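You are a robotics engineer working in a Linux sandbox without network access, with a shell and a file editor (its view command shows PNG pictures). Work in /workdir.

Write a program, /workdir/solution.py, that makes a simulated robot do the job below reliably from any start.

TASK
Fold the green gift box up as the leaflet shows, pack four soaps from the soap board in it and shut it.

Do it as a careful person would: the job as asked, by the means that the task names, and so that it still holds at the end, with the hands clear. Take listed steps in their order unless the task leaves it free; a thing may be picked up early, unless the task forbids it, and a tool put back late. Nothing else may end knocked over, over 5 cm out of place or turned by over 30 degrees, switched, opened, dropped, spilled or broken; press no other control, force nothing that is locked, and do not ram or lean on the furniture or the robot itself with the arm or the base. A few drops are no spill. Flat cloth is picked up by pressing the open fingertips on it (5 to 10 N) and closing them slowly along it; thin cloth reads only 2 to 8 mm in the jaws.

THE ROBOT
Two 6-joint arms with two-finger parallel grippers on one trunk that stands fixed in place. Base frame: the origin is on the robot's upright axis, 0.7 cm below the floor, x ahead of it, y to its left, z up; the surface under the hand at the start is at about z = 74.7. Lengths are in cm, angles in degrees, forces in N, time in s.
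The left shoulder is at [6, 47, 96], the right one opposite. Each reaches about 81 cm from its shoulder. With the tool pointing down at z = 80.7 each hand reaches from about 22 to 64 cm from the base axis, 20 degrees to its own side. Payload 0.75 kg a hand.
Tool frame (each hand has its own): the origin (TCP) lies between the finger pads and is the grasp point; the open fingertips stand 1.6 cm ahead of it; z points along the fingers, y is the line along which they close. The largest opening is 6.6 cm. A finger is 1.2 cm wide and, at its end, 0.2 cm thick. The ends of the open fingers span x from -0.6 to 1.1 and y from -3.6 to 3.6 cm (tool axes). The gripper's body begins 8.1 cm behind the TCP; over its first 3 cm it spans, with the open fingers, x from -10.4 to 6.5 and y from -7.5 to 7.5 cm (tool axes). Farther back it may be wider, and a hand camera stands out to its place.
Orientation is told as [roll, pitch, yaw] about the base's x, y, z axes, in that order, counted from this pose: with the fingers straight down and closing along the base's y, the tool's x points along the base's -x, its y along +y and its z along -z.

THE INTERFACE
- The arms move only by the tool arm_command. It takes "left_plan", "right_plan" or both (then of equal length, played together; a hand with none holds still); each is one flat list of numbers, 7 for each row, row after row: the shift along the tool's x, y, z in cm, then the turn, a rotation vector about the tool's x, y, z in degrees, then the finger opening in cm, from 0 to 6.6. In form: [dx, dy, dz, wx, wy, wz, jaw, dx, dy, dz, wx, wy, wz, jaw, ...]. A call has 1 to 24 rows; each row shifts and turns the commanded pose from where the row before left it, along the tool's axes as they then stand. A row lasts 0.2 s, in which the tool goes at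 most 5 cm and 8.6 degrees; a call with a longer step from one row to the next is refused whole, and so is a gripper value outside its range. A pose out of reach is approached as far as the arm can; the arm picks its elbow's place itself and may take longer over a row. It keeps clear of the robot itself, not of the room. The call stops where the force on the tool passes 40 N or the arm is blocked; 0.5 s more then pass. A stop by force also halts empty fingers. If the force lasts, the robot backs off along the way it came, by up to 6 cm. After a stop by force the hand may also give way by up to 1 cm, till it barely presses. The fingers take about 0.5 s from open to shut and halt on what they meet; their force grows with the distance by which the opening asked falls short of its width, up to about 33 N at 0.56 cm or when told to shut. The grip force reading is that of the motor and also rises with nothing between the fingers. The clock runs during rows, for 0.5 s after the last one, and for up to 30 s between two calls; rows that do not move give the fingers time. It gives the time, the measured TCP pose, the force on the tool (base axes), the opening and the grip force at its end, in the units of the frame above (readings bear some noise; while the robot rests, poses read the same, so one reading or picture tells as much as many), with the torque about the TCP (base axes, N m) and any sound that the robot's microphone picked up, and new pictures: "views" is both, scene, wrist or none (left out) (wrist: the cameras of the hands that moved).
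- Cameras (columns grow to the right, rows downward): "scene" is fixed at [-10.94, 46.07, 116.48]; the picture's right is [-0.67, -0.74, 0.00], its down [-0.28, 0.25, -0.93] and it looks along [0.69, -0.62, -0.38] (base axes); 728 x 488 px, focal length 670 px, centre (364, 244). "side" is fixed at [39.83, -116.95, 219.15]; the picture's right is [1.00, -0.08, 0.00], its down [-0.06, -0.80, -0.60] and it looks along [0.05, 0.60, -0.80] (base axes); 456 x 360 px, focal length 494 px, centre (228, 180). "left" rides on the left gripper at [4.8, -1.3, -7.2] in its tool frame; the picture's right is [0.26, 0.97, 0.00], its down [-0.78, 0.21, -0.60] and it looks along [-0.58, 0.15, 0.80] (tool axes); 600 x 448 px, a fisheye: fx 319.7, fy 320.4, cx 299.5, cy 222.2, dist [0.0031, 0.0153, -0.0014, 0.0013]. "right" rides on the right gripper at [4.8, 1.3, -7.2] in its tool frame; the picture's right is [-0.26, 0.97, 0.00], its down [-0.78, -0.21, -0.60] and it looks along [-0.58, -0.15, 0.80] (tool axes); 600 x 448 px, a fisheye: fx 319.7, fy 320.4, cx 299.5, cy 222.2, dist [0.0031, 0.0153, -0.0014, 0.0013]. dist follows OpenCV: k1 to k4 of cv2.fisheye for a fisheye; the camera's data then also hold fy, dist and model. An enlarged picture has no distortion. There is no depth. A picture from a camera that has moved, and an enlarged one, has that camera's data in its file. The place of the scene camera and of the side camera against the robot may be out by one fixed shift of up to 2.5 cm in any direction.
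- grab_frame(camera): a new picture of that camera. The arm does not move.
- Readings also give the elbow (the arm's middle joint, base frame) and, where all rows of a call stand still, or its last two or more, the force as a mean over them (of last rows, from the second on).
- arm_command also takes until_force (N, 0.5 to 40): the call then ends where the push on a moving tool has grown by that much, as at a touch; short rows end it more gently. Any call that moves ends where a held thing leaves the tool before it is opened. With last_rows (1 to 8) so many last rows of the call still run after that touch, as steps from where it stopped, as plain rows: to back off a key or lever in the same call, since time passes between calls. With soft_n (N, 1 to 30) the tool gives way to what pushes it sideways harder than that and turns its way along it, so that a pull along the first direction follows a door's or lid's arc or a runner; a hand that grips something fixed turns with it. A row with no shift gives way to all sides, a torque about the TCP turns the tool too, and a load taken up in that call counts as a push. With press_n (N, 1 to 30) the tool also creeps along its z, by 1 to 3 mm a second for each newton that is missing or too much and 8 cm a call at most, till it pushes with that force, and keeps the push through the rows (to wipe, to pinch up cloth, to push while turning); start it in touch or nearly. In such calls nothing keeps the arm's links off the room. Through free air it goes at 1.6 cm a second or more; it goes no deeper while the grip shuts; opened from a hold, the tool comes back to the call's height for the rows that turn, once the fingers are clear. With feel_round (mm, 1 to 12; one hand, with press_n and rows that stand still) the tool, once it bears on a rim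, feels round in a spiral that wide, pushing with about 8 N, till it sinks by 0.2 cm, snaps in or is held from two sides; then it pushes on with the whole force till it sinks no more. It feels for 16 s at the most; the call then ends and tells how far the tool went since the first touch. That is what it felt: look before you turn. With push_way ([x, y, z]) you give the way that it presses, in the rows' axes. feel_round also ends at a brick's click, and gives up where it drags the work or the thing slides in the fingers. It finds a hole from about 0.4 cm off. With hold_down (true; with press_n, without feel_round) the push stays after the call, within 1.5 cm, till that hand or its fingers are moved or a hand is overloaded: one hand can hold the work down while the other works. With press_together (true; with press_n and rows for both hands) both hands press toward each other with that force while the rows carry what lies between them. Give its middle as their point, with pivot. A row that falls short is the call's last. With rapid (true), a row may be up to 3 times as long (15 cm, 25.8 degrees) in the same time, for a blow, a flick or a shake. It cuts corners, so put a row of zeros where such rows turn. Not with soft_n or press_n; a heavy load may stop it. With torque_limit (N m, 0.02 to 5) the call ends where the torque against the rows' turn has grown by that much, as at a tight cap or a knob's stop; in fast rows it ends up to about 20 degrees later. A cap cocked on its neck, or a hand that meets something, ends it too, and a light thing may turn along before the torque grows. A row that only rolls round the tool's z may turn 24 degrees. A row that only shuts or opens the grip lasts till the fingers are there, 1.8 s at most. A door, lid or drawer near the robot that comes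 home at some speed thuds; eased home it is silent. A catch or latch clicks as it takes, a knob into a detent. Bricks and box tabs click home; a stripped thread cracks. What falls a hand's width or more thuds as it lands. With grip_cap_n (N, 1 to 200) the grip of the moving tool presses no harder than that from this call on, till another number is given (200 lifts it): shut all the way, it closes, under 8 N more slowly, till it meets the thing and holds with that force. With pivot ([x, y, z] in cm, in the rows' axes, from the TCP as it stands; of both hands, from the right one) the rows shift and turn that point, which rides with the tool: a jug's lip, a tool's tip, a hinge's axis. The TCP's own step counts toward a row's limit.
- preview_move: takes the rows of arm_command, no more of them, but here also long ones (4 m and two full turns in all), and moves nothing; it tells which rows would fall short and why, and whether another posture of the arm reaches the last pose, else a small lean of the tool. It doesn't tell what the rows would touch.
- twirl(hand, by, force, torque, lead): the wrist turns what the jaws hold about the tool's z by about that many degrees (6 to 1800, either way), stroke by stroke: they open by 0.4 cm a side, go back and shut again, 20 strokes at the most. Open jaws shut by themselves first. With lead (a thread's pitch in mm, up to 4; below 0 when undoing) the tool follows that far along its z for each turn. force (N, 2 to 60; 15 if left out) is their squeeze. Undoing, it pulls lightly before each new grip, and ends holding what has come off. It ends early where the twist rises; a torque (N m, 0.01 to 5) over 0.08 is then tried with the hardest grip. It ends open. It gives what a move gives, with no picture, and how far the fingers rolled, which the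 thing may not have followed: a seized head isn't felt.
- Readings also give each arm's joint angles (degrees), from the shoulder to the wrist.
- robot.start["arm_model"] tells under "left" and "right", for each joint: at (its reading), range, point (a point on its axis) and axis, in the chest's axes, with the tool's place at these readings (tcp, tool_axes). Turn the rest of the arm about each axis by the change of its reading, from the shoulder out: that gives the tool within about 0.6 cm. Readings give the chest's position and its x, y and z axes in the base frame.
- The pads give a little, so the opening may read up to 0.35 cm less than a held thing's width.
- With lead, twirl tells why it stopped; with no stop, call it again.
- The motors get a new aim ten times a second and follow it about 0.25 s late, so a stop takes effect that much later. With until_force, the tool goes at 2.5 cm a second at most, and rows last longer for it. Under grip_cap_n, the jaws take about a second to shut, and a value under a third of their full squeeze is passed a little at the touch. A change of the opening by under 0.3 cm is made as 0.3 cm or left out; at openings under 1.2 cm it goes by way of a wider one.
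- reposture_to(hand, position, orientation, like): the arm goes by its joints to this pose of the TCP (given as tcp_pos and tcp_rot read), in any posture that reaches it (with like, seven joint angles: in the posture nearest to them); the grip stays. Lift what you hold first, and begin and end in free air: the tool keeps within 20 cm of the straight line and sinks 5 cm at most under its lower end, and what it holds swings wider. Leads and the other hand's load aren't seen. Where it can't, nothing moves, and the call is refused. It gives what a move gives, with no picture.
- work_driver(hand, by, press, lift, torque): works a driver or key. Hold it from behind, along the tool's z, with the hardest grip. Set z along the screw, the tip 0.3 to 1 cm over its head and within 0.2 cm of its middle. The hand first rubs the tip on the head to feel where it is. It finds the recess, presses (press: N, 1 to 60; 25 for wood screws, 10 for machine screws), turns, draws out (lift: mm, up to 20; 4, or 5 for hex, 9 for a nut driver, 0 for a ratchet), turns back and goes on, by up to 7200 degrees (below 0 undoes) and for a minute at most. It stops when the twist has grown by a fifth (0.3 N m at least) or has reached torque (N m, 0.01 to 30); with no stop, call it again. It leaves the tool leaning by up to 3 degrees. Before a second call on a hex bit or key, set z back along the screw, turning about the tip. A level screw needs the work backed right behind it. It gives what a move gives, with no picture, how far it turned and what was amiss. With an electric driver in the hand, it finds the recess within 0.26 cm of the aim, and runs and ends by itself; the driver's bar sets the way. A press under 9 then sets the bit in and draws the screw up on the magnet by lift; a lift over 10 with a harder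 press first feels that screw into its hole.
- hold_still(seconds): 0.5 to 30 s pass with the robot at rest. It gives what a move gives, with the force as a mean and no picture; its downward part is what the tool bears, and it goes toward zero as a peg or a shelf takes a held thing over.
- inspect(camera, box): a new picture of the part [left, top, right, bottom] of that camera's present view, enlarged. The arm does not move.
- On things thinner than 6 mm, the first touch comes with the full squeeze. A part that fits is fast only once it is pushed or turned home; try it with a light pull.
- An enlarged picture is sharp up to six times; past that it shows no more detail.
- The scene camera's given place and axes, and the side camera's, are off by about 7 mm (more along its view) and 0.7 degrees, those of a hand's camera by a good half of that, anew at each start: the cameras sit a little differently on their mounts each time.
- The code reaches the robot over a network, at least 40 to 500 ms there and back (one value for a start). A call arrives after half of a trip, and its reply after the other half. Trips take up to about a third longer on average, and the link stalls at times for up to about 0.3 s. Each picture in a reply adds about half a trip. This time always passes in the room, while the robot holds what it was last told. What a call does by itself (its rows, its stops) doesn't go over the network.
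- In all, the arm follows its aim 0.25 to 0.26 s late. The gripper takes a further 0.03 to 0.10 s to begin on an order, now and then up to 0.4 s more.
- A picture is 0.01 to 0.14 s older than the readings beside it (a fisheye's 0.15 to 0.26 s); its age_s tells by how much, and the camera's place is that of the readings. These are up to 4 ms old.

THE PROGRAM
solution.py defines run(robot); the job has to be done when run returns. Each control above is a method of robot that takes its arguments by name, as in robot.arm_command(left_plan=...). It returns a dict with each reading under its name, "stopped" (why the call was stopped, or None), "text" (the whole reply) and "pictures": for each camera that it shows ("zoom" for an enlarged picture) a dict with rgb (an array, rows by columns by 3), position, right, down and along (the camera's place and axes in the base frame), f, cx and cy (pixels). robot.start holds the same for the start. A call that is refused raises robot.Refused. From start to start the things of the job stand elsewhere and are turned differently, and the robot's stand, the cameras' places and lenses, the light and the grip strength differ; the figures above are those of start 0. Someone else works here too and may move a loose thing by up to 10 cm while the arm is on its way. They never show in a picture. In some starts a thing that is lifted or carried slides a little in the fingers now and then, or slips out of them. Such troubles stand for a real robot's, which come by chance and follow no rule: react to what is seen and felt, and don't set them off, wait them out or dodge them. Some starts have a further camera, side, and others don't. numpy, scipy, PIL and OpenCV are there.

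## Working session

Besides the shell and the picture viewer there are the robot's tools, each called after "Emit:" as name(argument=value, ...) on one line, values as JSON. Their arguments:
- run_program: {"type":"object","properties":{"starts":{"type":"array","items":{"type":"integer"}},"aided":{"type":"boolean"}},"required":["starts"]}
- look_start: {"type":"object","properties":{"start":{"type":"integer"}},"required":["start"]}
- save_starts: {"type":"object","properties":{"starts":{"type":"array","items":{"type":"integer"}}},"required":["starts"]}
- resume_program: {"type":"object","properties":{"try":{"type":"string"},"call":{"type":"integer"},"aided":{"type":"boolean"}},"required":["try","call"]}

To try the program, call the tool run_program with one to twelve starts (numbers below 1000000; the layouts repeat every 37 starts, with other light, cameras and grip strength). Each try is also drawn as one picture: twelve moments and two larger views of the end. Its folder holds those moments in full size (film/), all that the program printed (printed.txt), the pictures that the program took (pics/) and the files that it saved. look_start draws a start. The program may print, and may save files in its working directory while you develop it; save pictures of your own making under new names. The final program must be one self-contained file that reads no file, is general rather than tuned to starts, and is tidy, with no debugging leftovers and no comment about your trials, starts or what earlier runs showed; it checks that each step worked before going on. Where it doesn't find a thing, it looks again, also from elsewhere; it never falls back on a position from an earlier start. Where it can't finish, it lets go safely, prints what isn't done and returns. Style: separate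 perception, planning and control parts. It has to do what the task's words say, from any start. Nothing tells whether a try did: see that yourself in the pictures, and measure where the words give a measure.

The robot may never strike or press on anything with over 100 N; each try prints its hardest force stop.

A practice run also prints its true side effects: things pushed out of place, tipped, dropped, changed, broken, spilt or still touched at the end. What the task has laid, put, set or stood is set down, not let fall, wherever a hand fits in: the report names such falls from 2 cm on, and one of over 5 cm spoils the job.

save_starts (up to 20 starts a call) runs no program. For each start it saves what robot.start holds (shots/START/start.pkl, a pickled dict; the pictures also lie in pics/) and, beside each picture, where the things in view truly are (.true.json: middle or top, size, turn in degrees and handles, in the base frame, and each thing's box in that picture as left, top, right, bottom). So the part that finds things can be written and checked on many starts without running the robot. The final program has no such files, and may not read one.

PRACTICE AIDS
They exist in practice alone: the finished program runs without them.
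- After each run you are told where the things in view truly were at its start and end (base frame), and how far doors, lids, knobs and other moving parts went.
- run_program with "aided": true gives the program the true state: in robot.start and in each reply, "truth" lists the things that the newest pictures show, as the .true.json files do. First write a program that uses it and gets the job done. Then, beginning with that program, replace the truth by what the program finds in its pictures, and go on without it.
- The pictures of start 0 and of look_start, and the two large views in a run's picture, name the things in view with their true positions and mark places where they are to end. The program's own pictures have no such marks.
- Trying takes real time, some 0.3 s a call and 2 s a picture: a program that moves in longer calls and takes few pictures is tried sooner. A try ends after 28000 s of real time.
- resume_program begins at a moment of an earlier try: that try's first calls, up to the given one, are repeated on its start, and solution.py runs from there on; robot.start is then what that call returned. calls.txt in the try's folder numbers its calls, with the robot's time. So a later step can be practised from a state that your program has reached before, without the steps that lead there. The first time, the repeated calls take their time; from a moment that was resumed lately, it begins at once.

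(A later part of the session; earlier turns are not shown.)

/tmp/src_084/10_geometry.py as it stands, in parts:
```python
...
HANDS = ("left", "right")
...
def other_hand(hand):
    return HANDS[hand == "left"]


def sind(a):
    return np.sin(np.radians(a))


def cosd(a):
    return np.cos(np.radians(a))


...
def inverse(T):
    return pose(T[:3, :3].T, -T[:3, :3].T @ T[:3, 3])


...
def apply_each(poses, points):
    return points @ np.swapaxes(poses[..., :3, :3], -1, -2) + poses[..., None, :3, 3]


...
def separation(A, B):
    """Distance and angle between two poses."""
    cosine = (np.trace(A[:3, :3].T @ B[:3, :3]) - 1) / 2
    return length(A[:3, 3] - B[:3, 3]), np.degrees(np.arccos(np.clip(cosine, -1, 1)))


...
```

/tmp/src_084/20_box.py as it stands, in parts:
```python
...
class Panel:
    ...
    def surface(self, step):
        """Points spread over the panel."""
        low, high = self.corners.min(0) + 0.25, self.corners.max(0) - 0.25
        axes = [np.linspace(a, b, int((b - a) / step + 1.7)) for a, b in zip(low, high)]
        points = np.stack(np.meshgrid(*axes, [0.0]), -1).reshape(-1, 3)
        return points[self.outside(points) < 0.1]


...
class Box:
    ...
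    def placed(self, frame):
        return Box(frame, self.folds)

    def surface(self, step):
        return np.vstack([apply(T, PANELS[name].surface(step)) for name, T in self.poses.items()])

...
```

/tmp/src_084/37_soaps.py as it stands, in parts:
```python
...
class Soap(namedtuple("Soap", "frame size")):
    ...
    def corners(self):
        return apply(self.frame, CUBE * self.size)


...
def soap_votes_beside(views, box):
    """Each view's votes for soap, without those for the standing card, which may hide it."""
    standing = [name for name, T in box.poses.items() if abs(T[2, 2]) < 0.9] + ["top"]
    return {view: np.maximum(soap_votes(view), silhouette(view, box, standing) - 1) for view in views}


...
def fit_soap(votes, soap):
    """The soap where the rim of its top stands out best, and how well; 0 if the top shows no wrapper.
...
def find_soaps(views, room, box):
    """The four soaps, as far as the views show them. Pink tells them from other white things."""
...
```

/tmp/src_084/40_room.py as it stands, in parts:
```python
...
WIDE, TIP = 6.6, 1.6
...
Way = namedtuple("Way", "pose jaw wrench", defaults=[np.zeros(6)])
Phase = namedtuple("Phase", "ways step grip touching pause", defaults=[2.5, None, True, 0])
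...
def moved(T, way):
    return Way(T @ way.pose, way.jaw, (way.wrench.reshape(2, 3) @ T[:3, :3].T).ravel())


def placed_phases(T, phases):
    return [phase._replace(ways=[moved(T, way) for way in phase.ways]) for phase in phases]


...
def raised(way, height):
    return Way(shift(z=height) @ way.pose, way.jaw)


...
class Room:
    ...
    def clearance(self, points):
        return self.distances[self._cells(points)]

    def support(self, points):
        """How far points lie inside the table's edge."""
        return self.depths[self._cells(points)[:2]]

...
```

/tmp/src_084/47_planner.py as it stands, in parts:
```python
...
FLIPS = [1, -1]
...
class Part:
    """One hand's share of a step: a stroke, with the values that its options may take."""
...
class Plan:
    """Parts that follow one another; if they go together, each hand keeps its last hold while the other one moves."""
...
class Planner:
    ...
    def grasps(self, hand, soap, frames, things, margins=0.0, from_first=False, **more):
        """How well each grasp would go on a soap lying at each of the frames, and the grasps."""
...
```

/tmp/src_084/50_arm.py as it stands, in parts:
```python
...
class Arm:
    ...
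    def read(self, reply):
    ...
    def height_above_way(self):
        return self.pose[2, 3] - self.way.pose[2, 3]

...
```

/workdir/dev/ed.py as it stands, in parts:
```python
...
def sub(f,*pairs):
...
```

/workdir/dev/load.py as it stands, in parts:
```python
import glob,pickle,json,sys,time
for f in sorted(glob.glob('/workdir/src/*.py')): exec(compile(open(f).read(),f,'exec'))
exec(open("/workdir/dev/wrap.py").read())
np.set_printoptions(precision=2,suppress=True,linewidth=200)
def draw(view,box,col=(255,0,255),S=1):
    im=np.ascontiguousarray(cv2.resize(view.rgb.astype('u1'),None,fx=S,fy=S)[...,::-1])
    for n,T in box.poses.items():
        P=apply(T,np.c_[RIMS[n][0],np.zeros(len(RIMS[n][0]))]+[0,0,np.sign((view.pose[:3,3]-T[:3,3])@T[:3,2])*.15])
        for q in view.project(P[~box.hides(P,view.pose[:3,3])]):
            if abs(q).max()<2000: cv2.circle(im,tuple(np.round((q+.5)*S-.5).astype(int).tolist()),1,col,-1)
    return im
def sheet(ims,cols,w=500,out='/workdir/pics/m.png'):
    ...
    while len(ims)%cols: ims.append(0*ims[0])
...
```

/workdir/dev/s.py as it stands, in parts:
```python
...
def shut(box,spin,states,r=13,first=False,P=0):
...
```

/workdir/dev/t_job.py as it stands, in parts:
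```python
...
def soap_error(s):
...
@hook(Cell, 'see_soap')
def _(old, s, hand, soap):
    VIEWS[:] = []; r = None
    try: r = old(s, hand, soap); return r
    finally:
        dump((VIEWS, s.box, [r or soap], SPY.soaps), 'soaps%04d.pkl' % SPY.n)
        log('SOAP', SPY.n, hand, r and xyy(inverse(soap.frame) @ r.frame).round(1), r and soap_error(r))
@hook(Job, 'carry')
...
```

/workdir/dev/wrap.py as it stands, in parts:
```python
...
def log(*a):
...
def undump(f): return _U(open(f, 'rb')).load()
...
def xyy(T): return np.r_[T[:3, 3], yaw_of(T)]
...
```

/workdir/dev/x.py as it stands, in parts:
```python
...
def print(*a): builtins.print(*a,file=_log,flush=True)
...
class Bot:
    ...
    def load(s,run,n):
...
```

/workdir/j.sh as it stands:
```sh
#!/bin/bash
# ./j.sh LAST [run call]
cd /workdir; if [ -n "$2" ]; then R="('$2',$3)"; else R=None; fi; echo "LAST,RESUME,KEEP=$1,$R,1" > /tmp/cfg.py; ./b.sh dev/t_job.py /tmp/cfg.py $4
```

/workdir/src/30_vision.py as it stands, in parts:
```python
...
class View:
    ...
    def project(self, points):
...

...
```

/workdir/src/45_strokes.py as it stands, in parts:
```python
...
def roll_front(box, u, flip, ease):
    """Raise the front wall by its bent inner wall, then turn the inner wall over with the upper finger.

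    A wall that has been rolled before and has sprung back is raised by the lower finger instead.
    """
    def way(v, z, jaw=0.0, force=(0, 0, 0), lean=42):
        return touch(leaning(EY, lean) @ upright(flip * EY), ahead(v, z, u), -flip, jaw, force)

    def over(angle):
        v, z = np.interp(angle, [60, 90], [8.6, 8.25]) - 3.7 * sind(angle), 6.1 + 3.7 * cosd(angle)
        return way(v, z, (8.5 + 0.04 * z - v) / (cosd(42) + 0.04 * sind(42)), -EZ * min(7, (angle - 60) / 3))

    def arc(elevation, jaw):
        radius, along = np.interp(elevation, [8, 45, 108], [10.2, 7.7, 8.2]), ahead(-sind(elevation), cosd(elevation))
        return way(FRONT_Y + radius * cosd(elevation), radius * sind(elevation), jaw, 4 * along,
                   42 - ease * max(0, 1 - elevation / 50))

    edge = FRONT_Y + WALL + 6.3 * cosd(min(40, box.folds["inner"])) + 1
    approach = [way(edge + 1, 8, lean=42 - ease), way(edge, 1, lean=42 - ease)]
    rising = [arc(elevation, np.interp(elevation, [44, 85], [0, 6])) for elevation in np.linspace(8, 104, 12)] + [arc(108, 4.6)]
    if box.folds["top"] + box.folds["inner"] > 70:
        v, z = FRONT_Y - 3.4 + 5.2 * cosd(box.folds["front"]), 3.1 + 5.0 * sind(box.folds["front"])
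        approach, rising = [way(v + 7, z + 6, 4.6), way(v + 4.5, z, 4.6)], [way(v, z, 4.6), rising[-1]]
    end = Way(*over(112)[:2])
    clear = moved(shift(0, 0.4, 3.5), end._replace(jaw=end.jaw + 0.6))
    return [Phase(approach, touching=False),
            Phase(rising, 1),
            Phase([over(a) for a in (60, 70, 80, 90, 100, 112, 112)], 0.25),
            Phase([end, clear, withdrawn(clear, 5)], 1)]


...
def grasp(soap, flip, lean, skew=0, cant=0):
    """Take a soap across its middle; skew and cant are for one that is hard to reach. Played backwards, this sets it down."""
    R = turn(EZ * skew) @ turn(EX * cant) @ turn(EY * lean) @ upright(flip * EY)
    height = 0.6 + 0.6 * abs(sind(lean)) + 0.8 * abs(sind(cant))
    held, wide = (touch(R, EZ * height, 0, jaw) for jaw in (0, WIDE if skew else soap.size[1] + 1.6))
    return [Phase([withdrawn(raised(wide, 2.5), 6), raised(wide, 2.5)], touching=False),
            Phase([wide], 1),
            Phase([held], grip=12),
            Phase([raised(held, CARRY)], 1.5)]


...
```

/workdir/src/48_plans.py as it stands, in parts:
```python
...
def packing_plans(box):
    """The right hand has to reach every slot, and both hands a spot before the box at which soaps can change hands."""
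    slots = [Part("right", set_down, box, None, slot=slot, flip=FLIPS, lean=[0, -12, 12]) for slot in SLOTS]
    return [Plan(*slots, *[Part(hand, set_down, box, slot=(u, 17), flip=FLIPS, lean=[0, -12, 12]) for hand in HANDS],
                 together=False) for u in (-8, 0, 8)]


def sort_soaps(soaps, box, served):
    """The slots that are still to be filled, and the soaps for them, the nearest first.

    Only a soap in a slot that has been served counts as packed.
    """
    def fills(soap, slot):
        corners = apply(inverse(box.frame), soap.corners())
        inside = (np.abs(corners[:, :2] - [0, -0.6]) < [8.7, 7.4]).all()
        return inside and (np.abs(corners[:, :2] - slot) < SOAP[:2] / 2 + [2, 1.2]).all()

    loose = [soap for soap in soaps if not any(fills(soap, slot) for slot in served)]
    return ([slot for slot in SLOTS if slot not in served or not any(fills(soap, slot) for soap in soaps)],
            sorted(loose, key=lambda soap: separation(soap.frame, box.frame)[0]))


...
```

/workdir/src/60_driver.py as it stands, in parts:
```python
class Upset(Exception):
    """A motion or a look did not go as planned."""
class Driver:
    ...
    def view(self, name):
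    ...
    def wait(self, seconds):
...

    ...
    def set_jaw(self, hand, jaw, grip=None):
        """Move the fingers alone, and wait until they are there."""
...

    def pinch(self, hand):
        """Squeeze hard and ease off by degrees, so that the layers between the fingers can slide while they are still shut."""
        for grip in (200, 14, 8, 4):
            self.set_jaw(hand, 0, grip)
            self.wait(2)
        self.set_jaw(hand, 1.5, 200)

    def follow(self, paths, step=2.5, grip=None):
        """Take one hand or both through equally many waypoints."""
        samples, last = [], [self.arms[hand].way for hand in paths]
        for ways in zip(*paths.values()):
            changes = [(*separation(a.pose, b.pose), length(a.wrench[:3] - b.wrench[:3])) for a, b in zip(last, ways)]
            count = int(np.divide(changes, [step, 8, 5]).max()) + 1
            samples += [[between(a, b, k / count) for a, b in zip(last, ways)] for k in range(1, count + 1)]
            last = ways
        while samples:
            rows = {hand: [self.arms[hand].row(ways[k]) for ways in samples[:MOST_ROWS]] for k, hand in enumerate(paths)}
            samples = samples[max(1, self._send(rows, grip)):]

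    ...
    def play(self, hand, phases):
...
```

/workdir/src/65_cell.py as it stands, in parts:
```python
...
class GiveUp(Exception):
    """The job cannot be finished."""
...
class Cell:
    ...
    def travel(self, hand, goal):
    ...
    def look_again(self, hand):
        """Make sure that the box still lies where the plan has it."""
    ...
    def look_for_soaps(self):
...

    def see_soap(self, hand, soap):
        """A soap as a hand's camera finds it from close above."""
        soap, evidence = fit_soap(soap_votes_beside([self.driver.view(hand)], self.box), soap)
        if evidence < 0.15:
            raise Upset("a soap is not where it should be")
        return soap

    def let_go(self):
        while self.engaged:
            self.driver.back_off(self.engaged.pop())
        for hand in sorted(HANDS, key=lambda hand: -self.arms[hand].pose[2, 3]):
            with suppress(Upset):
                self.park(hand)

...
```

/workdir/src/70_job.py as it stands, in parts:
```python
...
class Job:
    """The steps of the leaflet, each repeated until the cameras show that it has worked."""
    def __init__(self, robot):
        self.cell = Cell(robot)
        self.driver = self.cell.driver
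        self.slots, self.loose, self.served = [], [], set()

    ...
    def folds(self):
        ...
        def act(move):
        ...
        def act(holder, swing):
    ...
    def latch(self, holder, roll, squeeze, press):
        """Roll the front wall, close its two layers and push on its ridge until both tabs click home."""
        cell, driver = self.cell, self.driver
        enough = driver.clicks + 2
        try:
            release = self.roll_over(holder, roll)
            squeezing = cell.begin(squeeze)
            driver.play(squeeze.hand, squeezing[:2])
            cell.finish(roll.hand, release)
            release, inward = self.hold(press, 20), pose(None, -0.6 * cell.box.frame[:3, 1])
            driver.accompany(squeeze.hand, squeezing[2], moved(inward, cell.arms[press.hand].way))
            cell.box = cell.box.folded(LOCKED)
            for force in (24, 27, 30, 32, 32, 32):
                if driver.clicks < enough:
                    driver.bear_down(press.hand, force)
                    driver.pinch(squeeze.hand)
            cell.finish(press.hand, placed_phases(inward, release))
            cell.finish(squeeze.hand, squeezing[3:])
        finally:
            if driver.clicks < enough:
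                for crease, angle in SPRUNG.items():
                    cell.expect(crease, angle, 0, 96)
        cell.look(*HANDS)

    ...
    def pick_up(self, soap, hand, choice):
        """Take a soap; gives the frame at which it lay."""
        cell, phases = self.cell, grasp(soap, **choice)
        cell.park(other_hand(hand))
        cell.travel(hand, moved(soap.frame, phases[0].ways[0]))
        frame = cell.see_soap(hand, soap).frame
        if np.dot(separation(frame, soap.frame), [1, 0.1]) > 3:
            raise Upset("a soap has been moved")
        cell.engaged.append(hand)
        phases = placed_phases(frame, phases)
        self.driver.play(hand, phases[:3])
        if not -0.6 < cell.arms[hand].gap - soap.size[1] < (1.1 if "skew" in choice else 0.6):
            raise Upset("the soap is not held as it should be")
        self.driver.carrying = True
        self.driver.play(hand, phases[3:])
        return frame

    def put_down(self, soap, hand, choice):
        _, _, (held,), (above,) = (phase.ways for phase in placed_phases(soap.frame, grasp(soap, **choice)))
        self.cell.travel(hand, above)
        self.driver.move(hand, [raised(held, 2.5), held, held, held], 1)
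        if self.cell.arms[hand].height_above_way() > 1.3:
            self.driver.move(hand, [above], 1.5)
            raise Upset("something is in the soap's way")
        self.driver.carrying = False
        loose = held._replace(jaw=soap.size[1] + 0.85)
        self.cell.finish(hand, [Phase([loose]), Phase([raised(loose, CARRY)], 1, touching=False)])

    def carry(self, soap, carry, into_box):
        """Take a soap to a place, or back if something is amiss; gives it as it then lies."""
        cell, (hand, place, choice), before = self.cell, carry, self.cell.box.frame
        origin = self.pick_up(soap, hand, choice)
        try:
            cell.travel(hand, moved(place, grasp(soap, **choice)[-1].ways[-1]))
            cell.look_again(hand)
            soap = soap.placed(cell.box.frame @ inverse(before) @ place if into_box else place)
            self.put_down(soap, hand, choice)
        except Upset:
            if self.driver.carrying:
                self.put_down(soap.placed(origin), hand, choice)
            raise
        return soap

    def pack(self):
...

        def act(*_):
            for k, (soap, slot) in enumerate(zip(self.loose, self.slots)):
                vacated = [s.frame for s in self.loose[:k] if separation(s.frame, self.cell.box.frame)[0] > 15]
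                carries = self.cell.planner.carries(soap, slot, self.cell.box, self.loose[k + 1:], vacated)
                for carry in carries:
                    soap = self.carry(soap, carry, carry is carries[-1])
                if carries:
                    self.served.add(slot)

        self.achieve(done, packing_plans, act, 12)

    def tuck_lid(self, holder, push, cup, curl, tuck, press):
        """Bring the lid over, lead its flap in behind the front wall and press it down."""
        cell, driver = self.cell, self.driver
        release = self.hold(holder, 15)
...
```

```bash
cd /workdir && sed -n 1,187p src/47_planner.py | tail -n +4
```

```text
AMPLE = 1.8
FLIPS = [1, -1]
COSTS = {"lean": 1 / 90, "ease": 1 / 50, "along": 1 / 40}
FLOOR_CORNERS = np.array(list(product((-7, 7), (-6, 6), (0,))))


class Part:
    """One hand's share of a step: a stroke, with the values that its options may take."""

    def __init__(self, hand, stroke, box, later=(), fingers=True, **options):
        options = {key: value if isinstance(value, list) else [value] for key, value in options.items()}
        box = box.placed(np.eye(4))
        card = np.vstack([box.folded(folds).surface(1.2) for folds in ({}, *later)]) if later is not None else None
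        self.hand, self.stroke, self.fingers = hand, stroke, fingers
        self.choices = [dict(zip(options, values)) for values in product(*options.values())]
        self.keys, self.holds, self.limits, self.merits = [], [], [], []
        for choice in self.choices:
            phases = stroke(box, **choice)
            keys = self._thinned([way for phase in phases for way in phase.ways])
            self.keys.append(keys)
            self.holds.append(phases[1 if len(phases) < 4 else 2].ways[-1])
            self.limits.append(9.0 if card is None else 3 * min(hand_distance(*key[:2], card, False) for key in keys))
            self.merits.append(max(0.3, 1 - sum(abs(choice[key]) * COSTS[key] for key in choice if key in COSTS)))

    @staticmethod
    def _thinned(ways):
        keys = []
        for way in ways:
            if all(np.dot(separation(way.pose, key.pose), [1, 0.2]) > 2.5 for key in keys):
                keys.append(way)
        return keys + [min(ways, key=lambda way: way.pose[2, 3] + way.wrench[2] / 100)]

    def beside(self, holder):
        """The room between each hold of the other hand and each choice of this one."""
        skins = [hand_skin(hold) for hold in holder.holds]
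        return np.array([[min(hand_distance(*key[:2], skin) for key in keys) - 1.0 for keys in self.keys]
                         for skin in skins])

    def rate(self, room, kin, frames):
        """How well each choice would go with the box at each frame; at 0 or below it would not."""
        values = np.tile(self.limits, (len(frames), 1))
        for value, keys in zip(values.T, self.keys):
            for key in keys:
                alive = value > 0
                spare = room.spare(kin, frames[alive] @ key.pose, key.jaw, self.fingers, max(0, -key.wrench[2]))
                value[alive] = np.minimum(value[alive], spare)
            alive = np.flatnonzero(value > 0)
            rolls = kin.postures(frames[alive, None] @ np.array([key.pose for key in keys[:-1]]))[0][..., 5]
            value[alive[np.abs(np.diff(rolls)).max(-1, initial=0) > 150]] = -1
        return np.minimum(values, np.minimum(1.2 + 0.2 * values, AMPLE)) * self.merits


class Plan:
    """Parts that follow one another; if they go together, each hand keeps its last hold while the other one moves."""

    def __init__(self, *parts, supported=True, together=True):
        self.parts, self.supported, self.links = parts, supported, {}
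        for i, part in enumerate(parts):
            holders = [k for k in range(i) if parts[k].hand != part.hand]
            if holders and together:
                self.links[i] = holders[-1], part.beside(parts[holders[-1]])

    def rate(self, room, kins, frames, throughout=False):
        """How well the plan would go at each frame, and the best choice for each part there."""
        values = [part.rate(room, kins[part.hand], frames) for part in self.parts]
        if throughout:
            values = [value.min(0, keepdims=True) for value in values]
        for i, (holder, gaps) in reversed(self.links.items()):
            follow = np.array([np.minimum(values[i], gap).max(1) for gap in gaps]).T
            values[holder] = np.minimum(values[holder], follow + 0.01 * values[holder] * (follow > 0))
        picks = []
        for i, value in enumerate(values):
            holder, gaps = self.links.get(i, (None, None))
            picks.append((value if gaps is None else np.minimum(value, gaps[picks[holder]])).argmax(1))
        total = np.min([value.max(1) for i, value in enumerate(values) if i not in self.links], 0)
        if self.supported:
            total = np.minimum(total, room.support(apply_each(frames, FLOOR_CORNERS)).min(1))
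        return total, np.array(picks).T


Move = namedtuple("Move", "hand stroke choice")
Carry = namedtuple("Carry", "hand place choice")


def either_way(*frames):
    return [frame @ flat_pose(0, 0, yaw) for frame in frames for yaw in (0, 180)]


class Planner:
    def __init__(self, room, kins):
        self.room, self.kins = room, kins
        self.random = np.random.default_rng(0)

    def choose(self, plans, frames):
        """The value and the moves of the plan that goes best with the box at a frame, or at all of several."""
        frames = np.reshape(frames, (-1, 4, 4))
        rated = [(*plan.rate(self.room, self.kins, frames, throughout=True), plan) for plan in plans]
        value, picks, plan = max(rated, key=lambda entry: entry[0].min())
        return value.min(), [Move(part.hand, part.stroke, part.choices[k]) for part, k in zip(plan.parts, picks[0])]

    def slide_room(self, box, frames):
        """The room that the box has at each of these frames."""
        outline = np.unique(np.round(box.placed(np.eye(4)).outlines(3) * 2), axis=0) / 2
        clearance = np.min([self.room.clearance(apply_each(frames, few)).min(-1) for few in np.array_split(outline, 8)], 0)
        return np.minimum(clearance, self.room.support(apply_each(frames, np.array([[0, -3, 0]])))[..., 0] - 4)

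    def leeway(self, box, frames):
        """The room to ask of these frames at most: a box that touches something has to come away from it at once."""
        travel = length(apply_each(frames, FLOOR_CORNERS) - apply(box.frame, FLOOR_CORNERS)).max(-1)
        return self.slide_room(box, box.frame[None])[0] + 0.5 * np.maximum(0, travel - 2.6)

    def station(self, plans, box):
        """The best place for the box to be slid to, unturned if that will do: its value and the way there."""
        straight = self._station(plans, box, np.zeros(1))
        if straight[0] > 1.05:
            return straight
        turned = self._station(plans, box, np.arange(-100, 101, 5.0))
        return turned if turned[0] > straight[0] + 0.3 else straight

    def _station(self, plans, box, turns):
        ranges = np.arange(-24, 25, 1.5), np.arange(-36, 37, 2.0), turns
        frames = np.tile(np.eye(4), (*map(len, ranges), 1, 1))
        frames[..., :3, :3] = [turn(EZ * yaw) @ box.frame[:3, :3] for yaw in turns]
        frames[..., :3, 3] = box.frame[:3, 3] + np.stack(np.meshgrid(*ranges[:2], [0], indexing="ij"), -1)
        here = tuple(len(r) // 2 for r in ranges)
        room = self.slide_room(box, frames)
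        toll = np.where(room >= np.minimum(0.4, self.leeway(box, frames)), 1 + 3 * np.clip(2 - room, 0, 3), np.inf)
        effort = np.full(toll.shape, np.inf)
        effort[here] = 0
        lengths = length(np.moveaxis(np.indices((3, 3, 3)) - 1, 0, -1))
        for _ in range(45):
            effort = np.minimum(effort, ndimage.grey_erosion(effort, structure=1 - lengths, mode="nearest") + toll)
        cells = np.argwhere(np.isfinite(effort) & (room > 0) | (effort == 0))
        cells = cells[np.argsort(effort[tuple(cells.T)], kind="stable")]
        best = 0, 0, here
        for few in np.array_split(cells, len(cells) // 1500 + 1):
            few = tuple(few.T)
            discount = 1 / (1 + effort[few] / 40)
            if AMPLE * discount[0] < best[0]:
                break
            values = np.max([plan.rate(self.room, self.kins, frames[few])[0] for plan in plans], 0)
            k = (values * discount).argmax()
            best = max(best, (values[k] * discount[k], values[k], tuple(axis[k] for axis in few)))
        path = [best[2]]
        while path[-1] != here:
            around = np.clip(np.argwhere(lengths > 0) - 1 + path[-1], 0, np.subtract(toll.shape, 1))
            costs = effort[tuple(around.T)] + lengths[lengths > 0] + 99 * (around == path[-1]).all(1)
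            path.append(tuple(around[costs.argmin()]))
        return best[1], [frames[cell] for cell in path[::-1]]

    def leg(self, box, path, drags):
        """The longest straight start of a path along which one of the drags can take the box: its moves and frames."""
        least, drags = np.clip(self.slide_room(box, np.array(path[1:])).min(), 0.4, 1), list(drags)
        for end in path[:0:-1]:
            frames = np.array([blend(path[0], end, t) for t in np.linspace(0, 1, 13)])
            if end is not path[1] and (self.slide_room(box, frames) < np.minimum(least, self.leeway(box, frames))).any():
                continue
            for plan, most_turn in drags:
                if separation(path[0], end)[1] < most_turn:
                    value, moves = self.choose([plan], frames)
                    if value > 0.3:
                        return moves, frames
        return None, None

    def grasps(self, hand, soap, frames, things, margins=0.0, from_first=False, **more):
        """How well each grasp would go on a soap lying at each of the frames, and the grasps."""
        part = Part(hand, grasp, soap, None, False, flip=FLIPS, lean=[0, -12, 12, -24, 24, -36, 36, -48, 48], **more)
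        values = part.rate(self.room, self.kins[hand], np.array(frames))
        if from_first:
            values = np.minimum(values, values[0])
        for i, k in np.argwhere(values > 0):
            near = hand_distance(frames[i] @ part.holds[k].pose, soap.size[1], things) - np.resize(margins, len(frames))[i]
            values[i, k] *= np.interp(near, [-0.7, 0, 1.5], [0, 0.7, 1])
        return values, part.choices

    def relay_spots(self, box, soaps, vacated):
        """Frames at which a soap can be put down: on the bare table, or where another one has lain."""
        spots = np.array(list(product(range(24, 60, 2), range(-36, 26, 2), [self.room.table])))
        taken = np.vstack([box.surface(1.5), *[soap.corners() for soap in soaps]])
        free = np.minimum(self.room.clearance(spots), length(spots[:, None, :2] - taken[:, :2]).min(1) - 1)
        spots = spots[np.minimum(free, self.room.support(spots)) > 5]
        return [flat_pose(*spot[:2], yaw, spot[2]) for spot in spots for yaw in range(0, 360, 30)] + either_way(*vacated)
```

```bash
cd /workdir && cat > dev/sv.py <<'E'
exec(open('/workdir/dev/load.py').read())
# python3 dev/sv.py RUN N [view indices] : soap survey views with found (magenta) and true (yellow) soaps
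d=glob.glob('/workdir/runs/%s*'%sys.argv[1])[0]
V,box,room,truth=undump(d+'/sv%04d.pkl'%int(sys.argv[2]));S=find_soaps(V,room,box);ims=[]
print('true',[(t['centre'].round(1),t['yaw']) for t in truth]);print('found',[xyy(s.frame).round(1) for s in S])
for k in sys.argv[3:]:
    v=V[int(k)];im=np.ascontiguousarray(v.rgb.astype('u1')[...,::-1])
    for s in S: cv2.polylines(im,[cv2.convexHull(v.project(s.corners()).astype('i4'))],1,(255,0,255))
    for t in truth: cv2.circle(im,tuple(v.project(t['centre']).astype(int).tolist()),4,(0,255,255),-1)
    ims.append(im)
if ims: sheet(ims,min(3,len(ims)),450)
E
timeout 100 python3 dev/sv.py 090_start37 849 11 3 10; cp pics/m.png pics/m1.png; timeout 100 python3 dev/sv.py 090_start64 957 11 3 1; python3 -c "
import cv2,numpy as np;cv2.imwrite('pics/m.png',np.vstack([cv2.imread('pics/m1.png'),cv2.imread('pics/m.png')]))"
```

```text
true [(array([38.6, 14.8, 76.7]), 135.0), (array([49.3, 25.6, 76.7]), 136.0), (array([33.8,  8.9, 76.7]), 132.0)]
found [array([ 39. ,  14.9,  75.4, 135.7]), array([ 49.8,  25.7,  75.6, 137.8]), array([ 45. ,  19.7,  75.3, 131.2]), array([ 34.1,   9. ,  75.5, 132.3])]
true [(array([ 37.6, -14.9,  74.9]), 179.0), (array([ 29.1, -14.4,  74.9]), -1.0), (array([ 30.9,  50.8, 106.1]), 6.0), (array([32.7, 24.3, 75.4]), -157.0)]
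found [array([ 36.3, -23.3,  74.1,  57.5]), array([ 37.6, -14.9,  73.8,  -1. ]), array([ 29.2, -14.4,  73.6,  -1. ]), array([32.9, 24.4, 74.1, 23.4])]
```

View /workdir/pics/m.png

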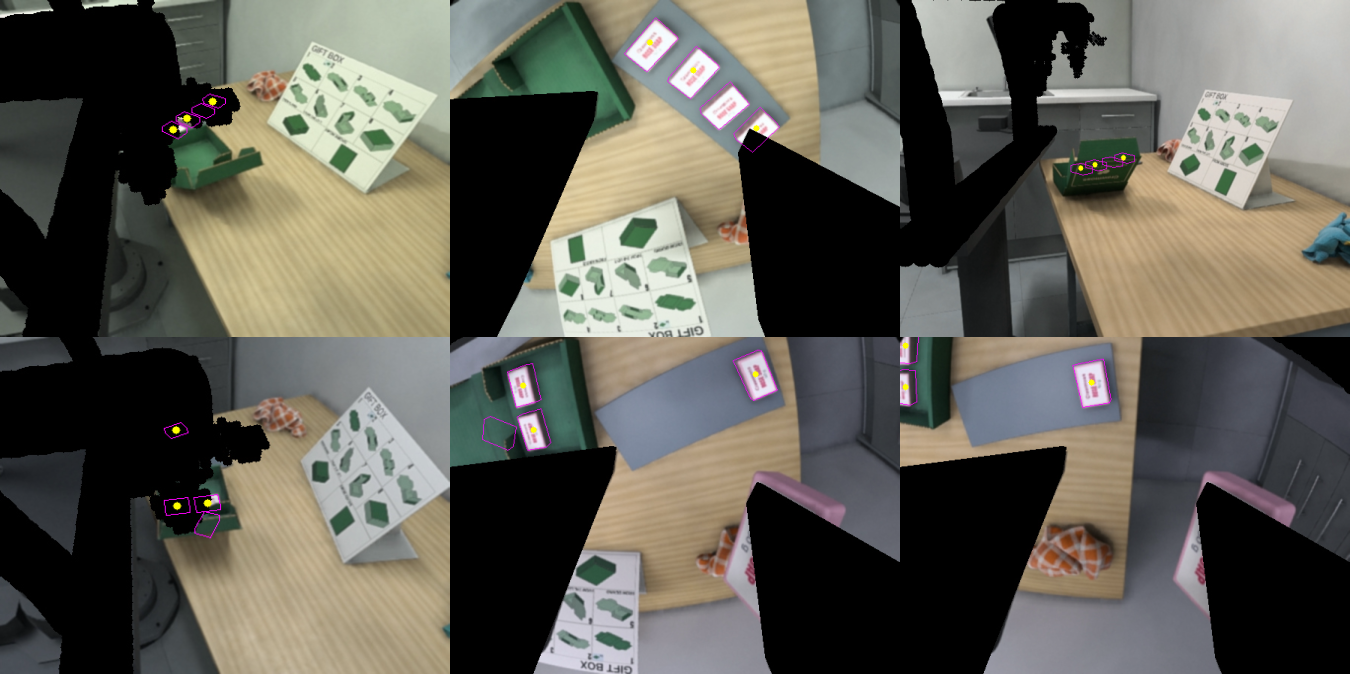

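```bash
cd /workdir && python3 - <<'E'
import sys;sys.path.insert(0,'dev')
from ed import sub
sub('47',('''    """Parts that follow one another;''','''        for i, part in enumerate(parts):'''),
'''    """Parts that follow one another; if they go together, each hand keeps its last hold while the other one moves.

    bare is a spot by the box round which the table had best be free.
    """

    def __init__(self, *parts, supported=True, together=True, bare=None):
        self.parts, self.supported, self.bare, self.links = parts, supported, bare, {}
''','''        return total, np.array(picks).T
''','''        if self.bare:
            spots = apply_each(frames, np.array([self.bare]))[:, 0]
            total = total * np.interp(np.minimum(room.clearance(spots), room.support(spots)), [4, 6], [0.25, 1])
        return total, np.array(picks).T
''')
sub('48',('''    return [Plan(*slots, *[Part(hand, set_down''','''def sort_soaps'''),
'''    return [Plan(*slots, *[Part(hand, set_down, box, slot=(u, 16), flip=FLIPS, lean=[0, -12, 12]) for hand in HANDS],
                 together=False, bare=(u, 16, 0)) for u in (-12, -6, 0, 8)]


''')
sub('45','''            Phase([wide], 1),
''','''            Phase([raised(wide, 2.5), raised(wide, 0.7), raised(wide, 0.7)], 1),
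            Phase([wide], 1),
''',
'''        v, z = np.interp(angle, [60, 90], [8.6, 8.25]) - 3.7 * sind(angle), 6.1 + 3.7 * cosd(angle)
''','''        v, z = np.interp(angle, [60, 90], [8.6, 8.25]) - radius * sind(angle), 6.1 + radius * cosd(angle)
''','def over(angle):','def over(angle, radius):',
'''    if box.folds["top"] + box.folds["inner"] > 70:
''','''    turning = [over(angle, 3.7) for angle in (60, 70, 80, 90, 100, 112, 112)]
    if box.folds["top"] + box.folds["inner"] > 70:
''','''    end = Way(*over(112)[:2])
''','''        turning = [over(angle, 2.3) for angle in (80, 90, 100, 112, 112)]
    end = Way(*turning[-1][:2])
''','''Phase([over(a) for a in (60, 70, 80, 90, 100, 112, 112)], 0.25)''','Phase(turning, 0.25)',
'''    A wall that has been rolled before and has sprung back is raised by the lower finger instead.
''','''    A wall that has been rolled before and has sprung back is raised and kept up by the lower finger instead.
''')
sub('60',('    def pinch(self, hand):','    def follow('),'''    def pinch(self, hand, shut=WIDE):
        """Squeeze hard and ease off by degrees, so that the layers between the fingers can slide while they are still shut.

        If they do not shut to the given width, the other hand takes its push off them for a moment.
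        """
        arm, other = self.arms[hand], self.arms[other_hand(hand)]
        for grip in (200, 14, 8, 4):
            self.set_jaw(hand, 0, grip)
            self.wait(2)
            if grip == 200 and arm.gap > shut:
                pressing = other.way
                self.play(other.hand, [Phase([Way(*pressing[:2])] * 2, pause=2), Phase([pressing] * 2, pause=2)])
        self.set_jaw(hand, max(1.3, arm.gap + 0.2), 200)

''')
sub('65',('    def see_soap(','    def let_go('),'''    def see_soap(self, hand, soap, most):
        """A soap as a hand's camera finds it from close above, no farther than this from where it was."""
        seen, evidence = fit_soap(soap_votes_beside([self.driver.view(hand)], self.box), soap)
        if evidence < 0.15 or np.dot(separation(seen.frame, soap.frame), [1, 0.1]) > most:
            raise Upset("a soap is not where it should be")
        return seen

''')
sub('70',('''        frame = cell.see_soap(hand, soap).frame''','''    def put_down('''),
'''        soap = cell.see_soap(hand, soap, 3)
        cell.engaged.append(hand)
        self.driver.play(hand, placed_phases(soap.frame, phases[:1]))
        soap = cell.see_soap(hand, soap, 1.5)
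        phases, arm = placed_phases(soap.frame, phases), cell.arms[hand]
        for phase in phases[1:4]:
            if arm.force[2] > 9 and arm.height_above_way() > 0.3:
                raise Upset("a finger has come down on something")
            self.driver.play(hand, [phase])
        if not -0.6 < arm.gap - soap.size[1] < (1.1 if "skew" in choice else 0.6):
            raise Upset("the soap is not held as it should be")
        self.driver.carrying = True
        self.driver.play(hand, phases[4:])
        return soap.frame

''','''        _, _, (held,), (above,) =''','''        *_, (held,), (above,) =''',
'''            cell.travel(hand, moved(place, grasp(soap, **choice)[-1].ways[-1]))
            cell.look_again(hand)
            soap = soap.placed(cell.box.frame @ inverse(before) @ place if into_box else place)
''','''            if into_box:
                cell.travel(hand, moved(place, grasp(soap, **choice)[-1].ways[-1]))
                cell.look_again(hand)
            soap = soap.placed(cell.box.frame @ inverse(before) @ place)
''','''                    driver.pinch(squeeze.hand)
''','''                    driver.pinch(squeeze.hand, 1.08 if force > 24 else WIDE)
''','''        def act(*_):
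            for k,''','''        def act(*_):
            packed = 0
            for k,''','''                    self.served.add(slot)
''','''                    self.served.add(slot)
                    packed += 1
            if not packed:
                self.idle_rounds += 1
            if self.idle_rounds > 2:
                raise GiveUp("no soap is in sight and within reach")
''','''self.served = [], [], set()''','''self.served, self.idle_rounds = [], [], set(), 0''')
sub('dev/t_job.py','''def _(old, s, hand, soap):
    VIEWS[:] = []; r = None
    try: r = old(s, hand, soap); return r
    finally:
''','''def _(old, s, hand, soap, *a):
    VIEWS[:] = []; r = None
    try: r = old(s, hand, soap, *a); return r
    finally:
        r, ev = fit_soap(soap_votes_beside(VIEWS, s.box), soap)
''','r and soap_error(r))',"r and soap_error(r), 'ev %.2f' % ev, 'was', soap_error(soap))")
E
sed -n '/^def back_off/,$p' src/60_driver.py; grep -n "def touch" -B22 -A14 src/40_room.py | head -70
cat > dev/t_grasp.py <<'E'
_steps = Job.steps
def grasp_test(self):
    cell = self.cell
    for _ in range(2):
        soaps = cell.look_for_soaps()
        try:
            for soap in soaps:
                things = np.vstack([cell.box.surface(1.2), *[o.corners() for o in soaps if o is not soap]])
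                for hand in HANDS:
                    v, ch = cell.planner.grasps(hand, soap, [soap.frame], things)
                    if v.max() > 0.3:
                        c = ch[v[0].argmax()]; log('CARRY', SPY.n, hand, c)
                        soap = soap.placed(self.pick_up(soap, hand, c)); self.put_down(soap, hand, c)
            return
        except Upset as u: log('RECOVER', SPY.n, 'x:', u)
Job.grasp_test = grasp_test
Job.steps = lambda s: _steps(s)[:1] + [('grasp', s.grasp_test)]
E
./j.sh 2 "" "" dev/t_grasp.py
```

```text
32-    return min(near)
33-
34-
35-def finger_corners(jaw):
36-    return [(FINGER.corners + EY * jaw / 2) * [1, s, 1] for s in (-1, 1)]
37-
38-
39-def hand_skin(way):
40-    """Points all over the gripper at a waypoint."""
41-    pieces = [solid.corners for solid in HOUSING] + finger_corners(way.jaw)
42-    points = np.vstack([(c[:, None] * share + c * (1 - share)).reshape(-1, 3) for c in pieces for share in (0.25, 0.5)])
43-    return apply(way.pose, np.unique(np.round(points), axis=0))
44-
45-
46-def thickened(points, radius):
47-    return (points[:, None] + radius * np.vstack([np.eye(3), -np.eye(3)])).reshape(-1, 3)
48-
49-
50-Way = namedtuple("Way", "pose jaw wrench", defaults=[np.zeros(6)])
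51-Phase = namedtuple("Phase", "ways step grip touching pause", defaults=[2.5, None, True, 0])
52-
53-
54:def touch(R, point, finger=0, jaw=0.0, force=(0, 0, 0), squeeze=0.0):
55-    """The waypoint that puts a fingertip (0: the middle between the two) on a point."""
56-    lever = R @ [0.25, finger * jaw / 2, TIP]
57-    return Way(pose(R, point - lever), max(0.0, jaw - squeeze), np.r_[force, np.cross(lever, force)])
58-
59-
60-def moved(T, way):
61-    return Way(T @ way.pose, way.jaw, (way.wrench.reshape(2, 3) @ T[:3, :3].T).ravel())
62-
63-
64-def placed_phases(T, phases):
65-    return [phase._replace(ways=[moved(T, way) for way in phase.ways]) for phase in phases]
66-
67-
68-def between(a, b, t):
```

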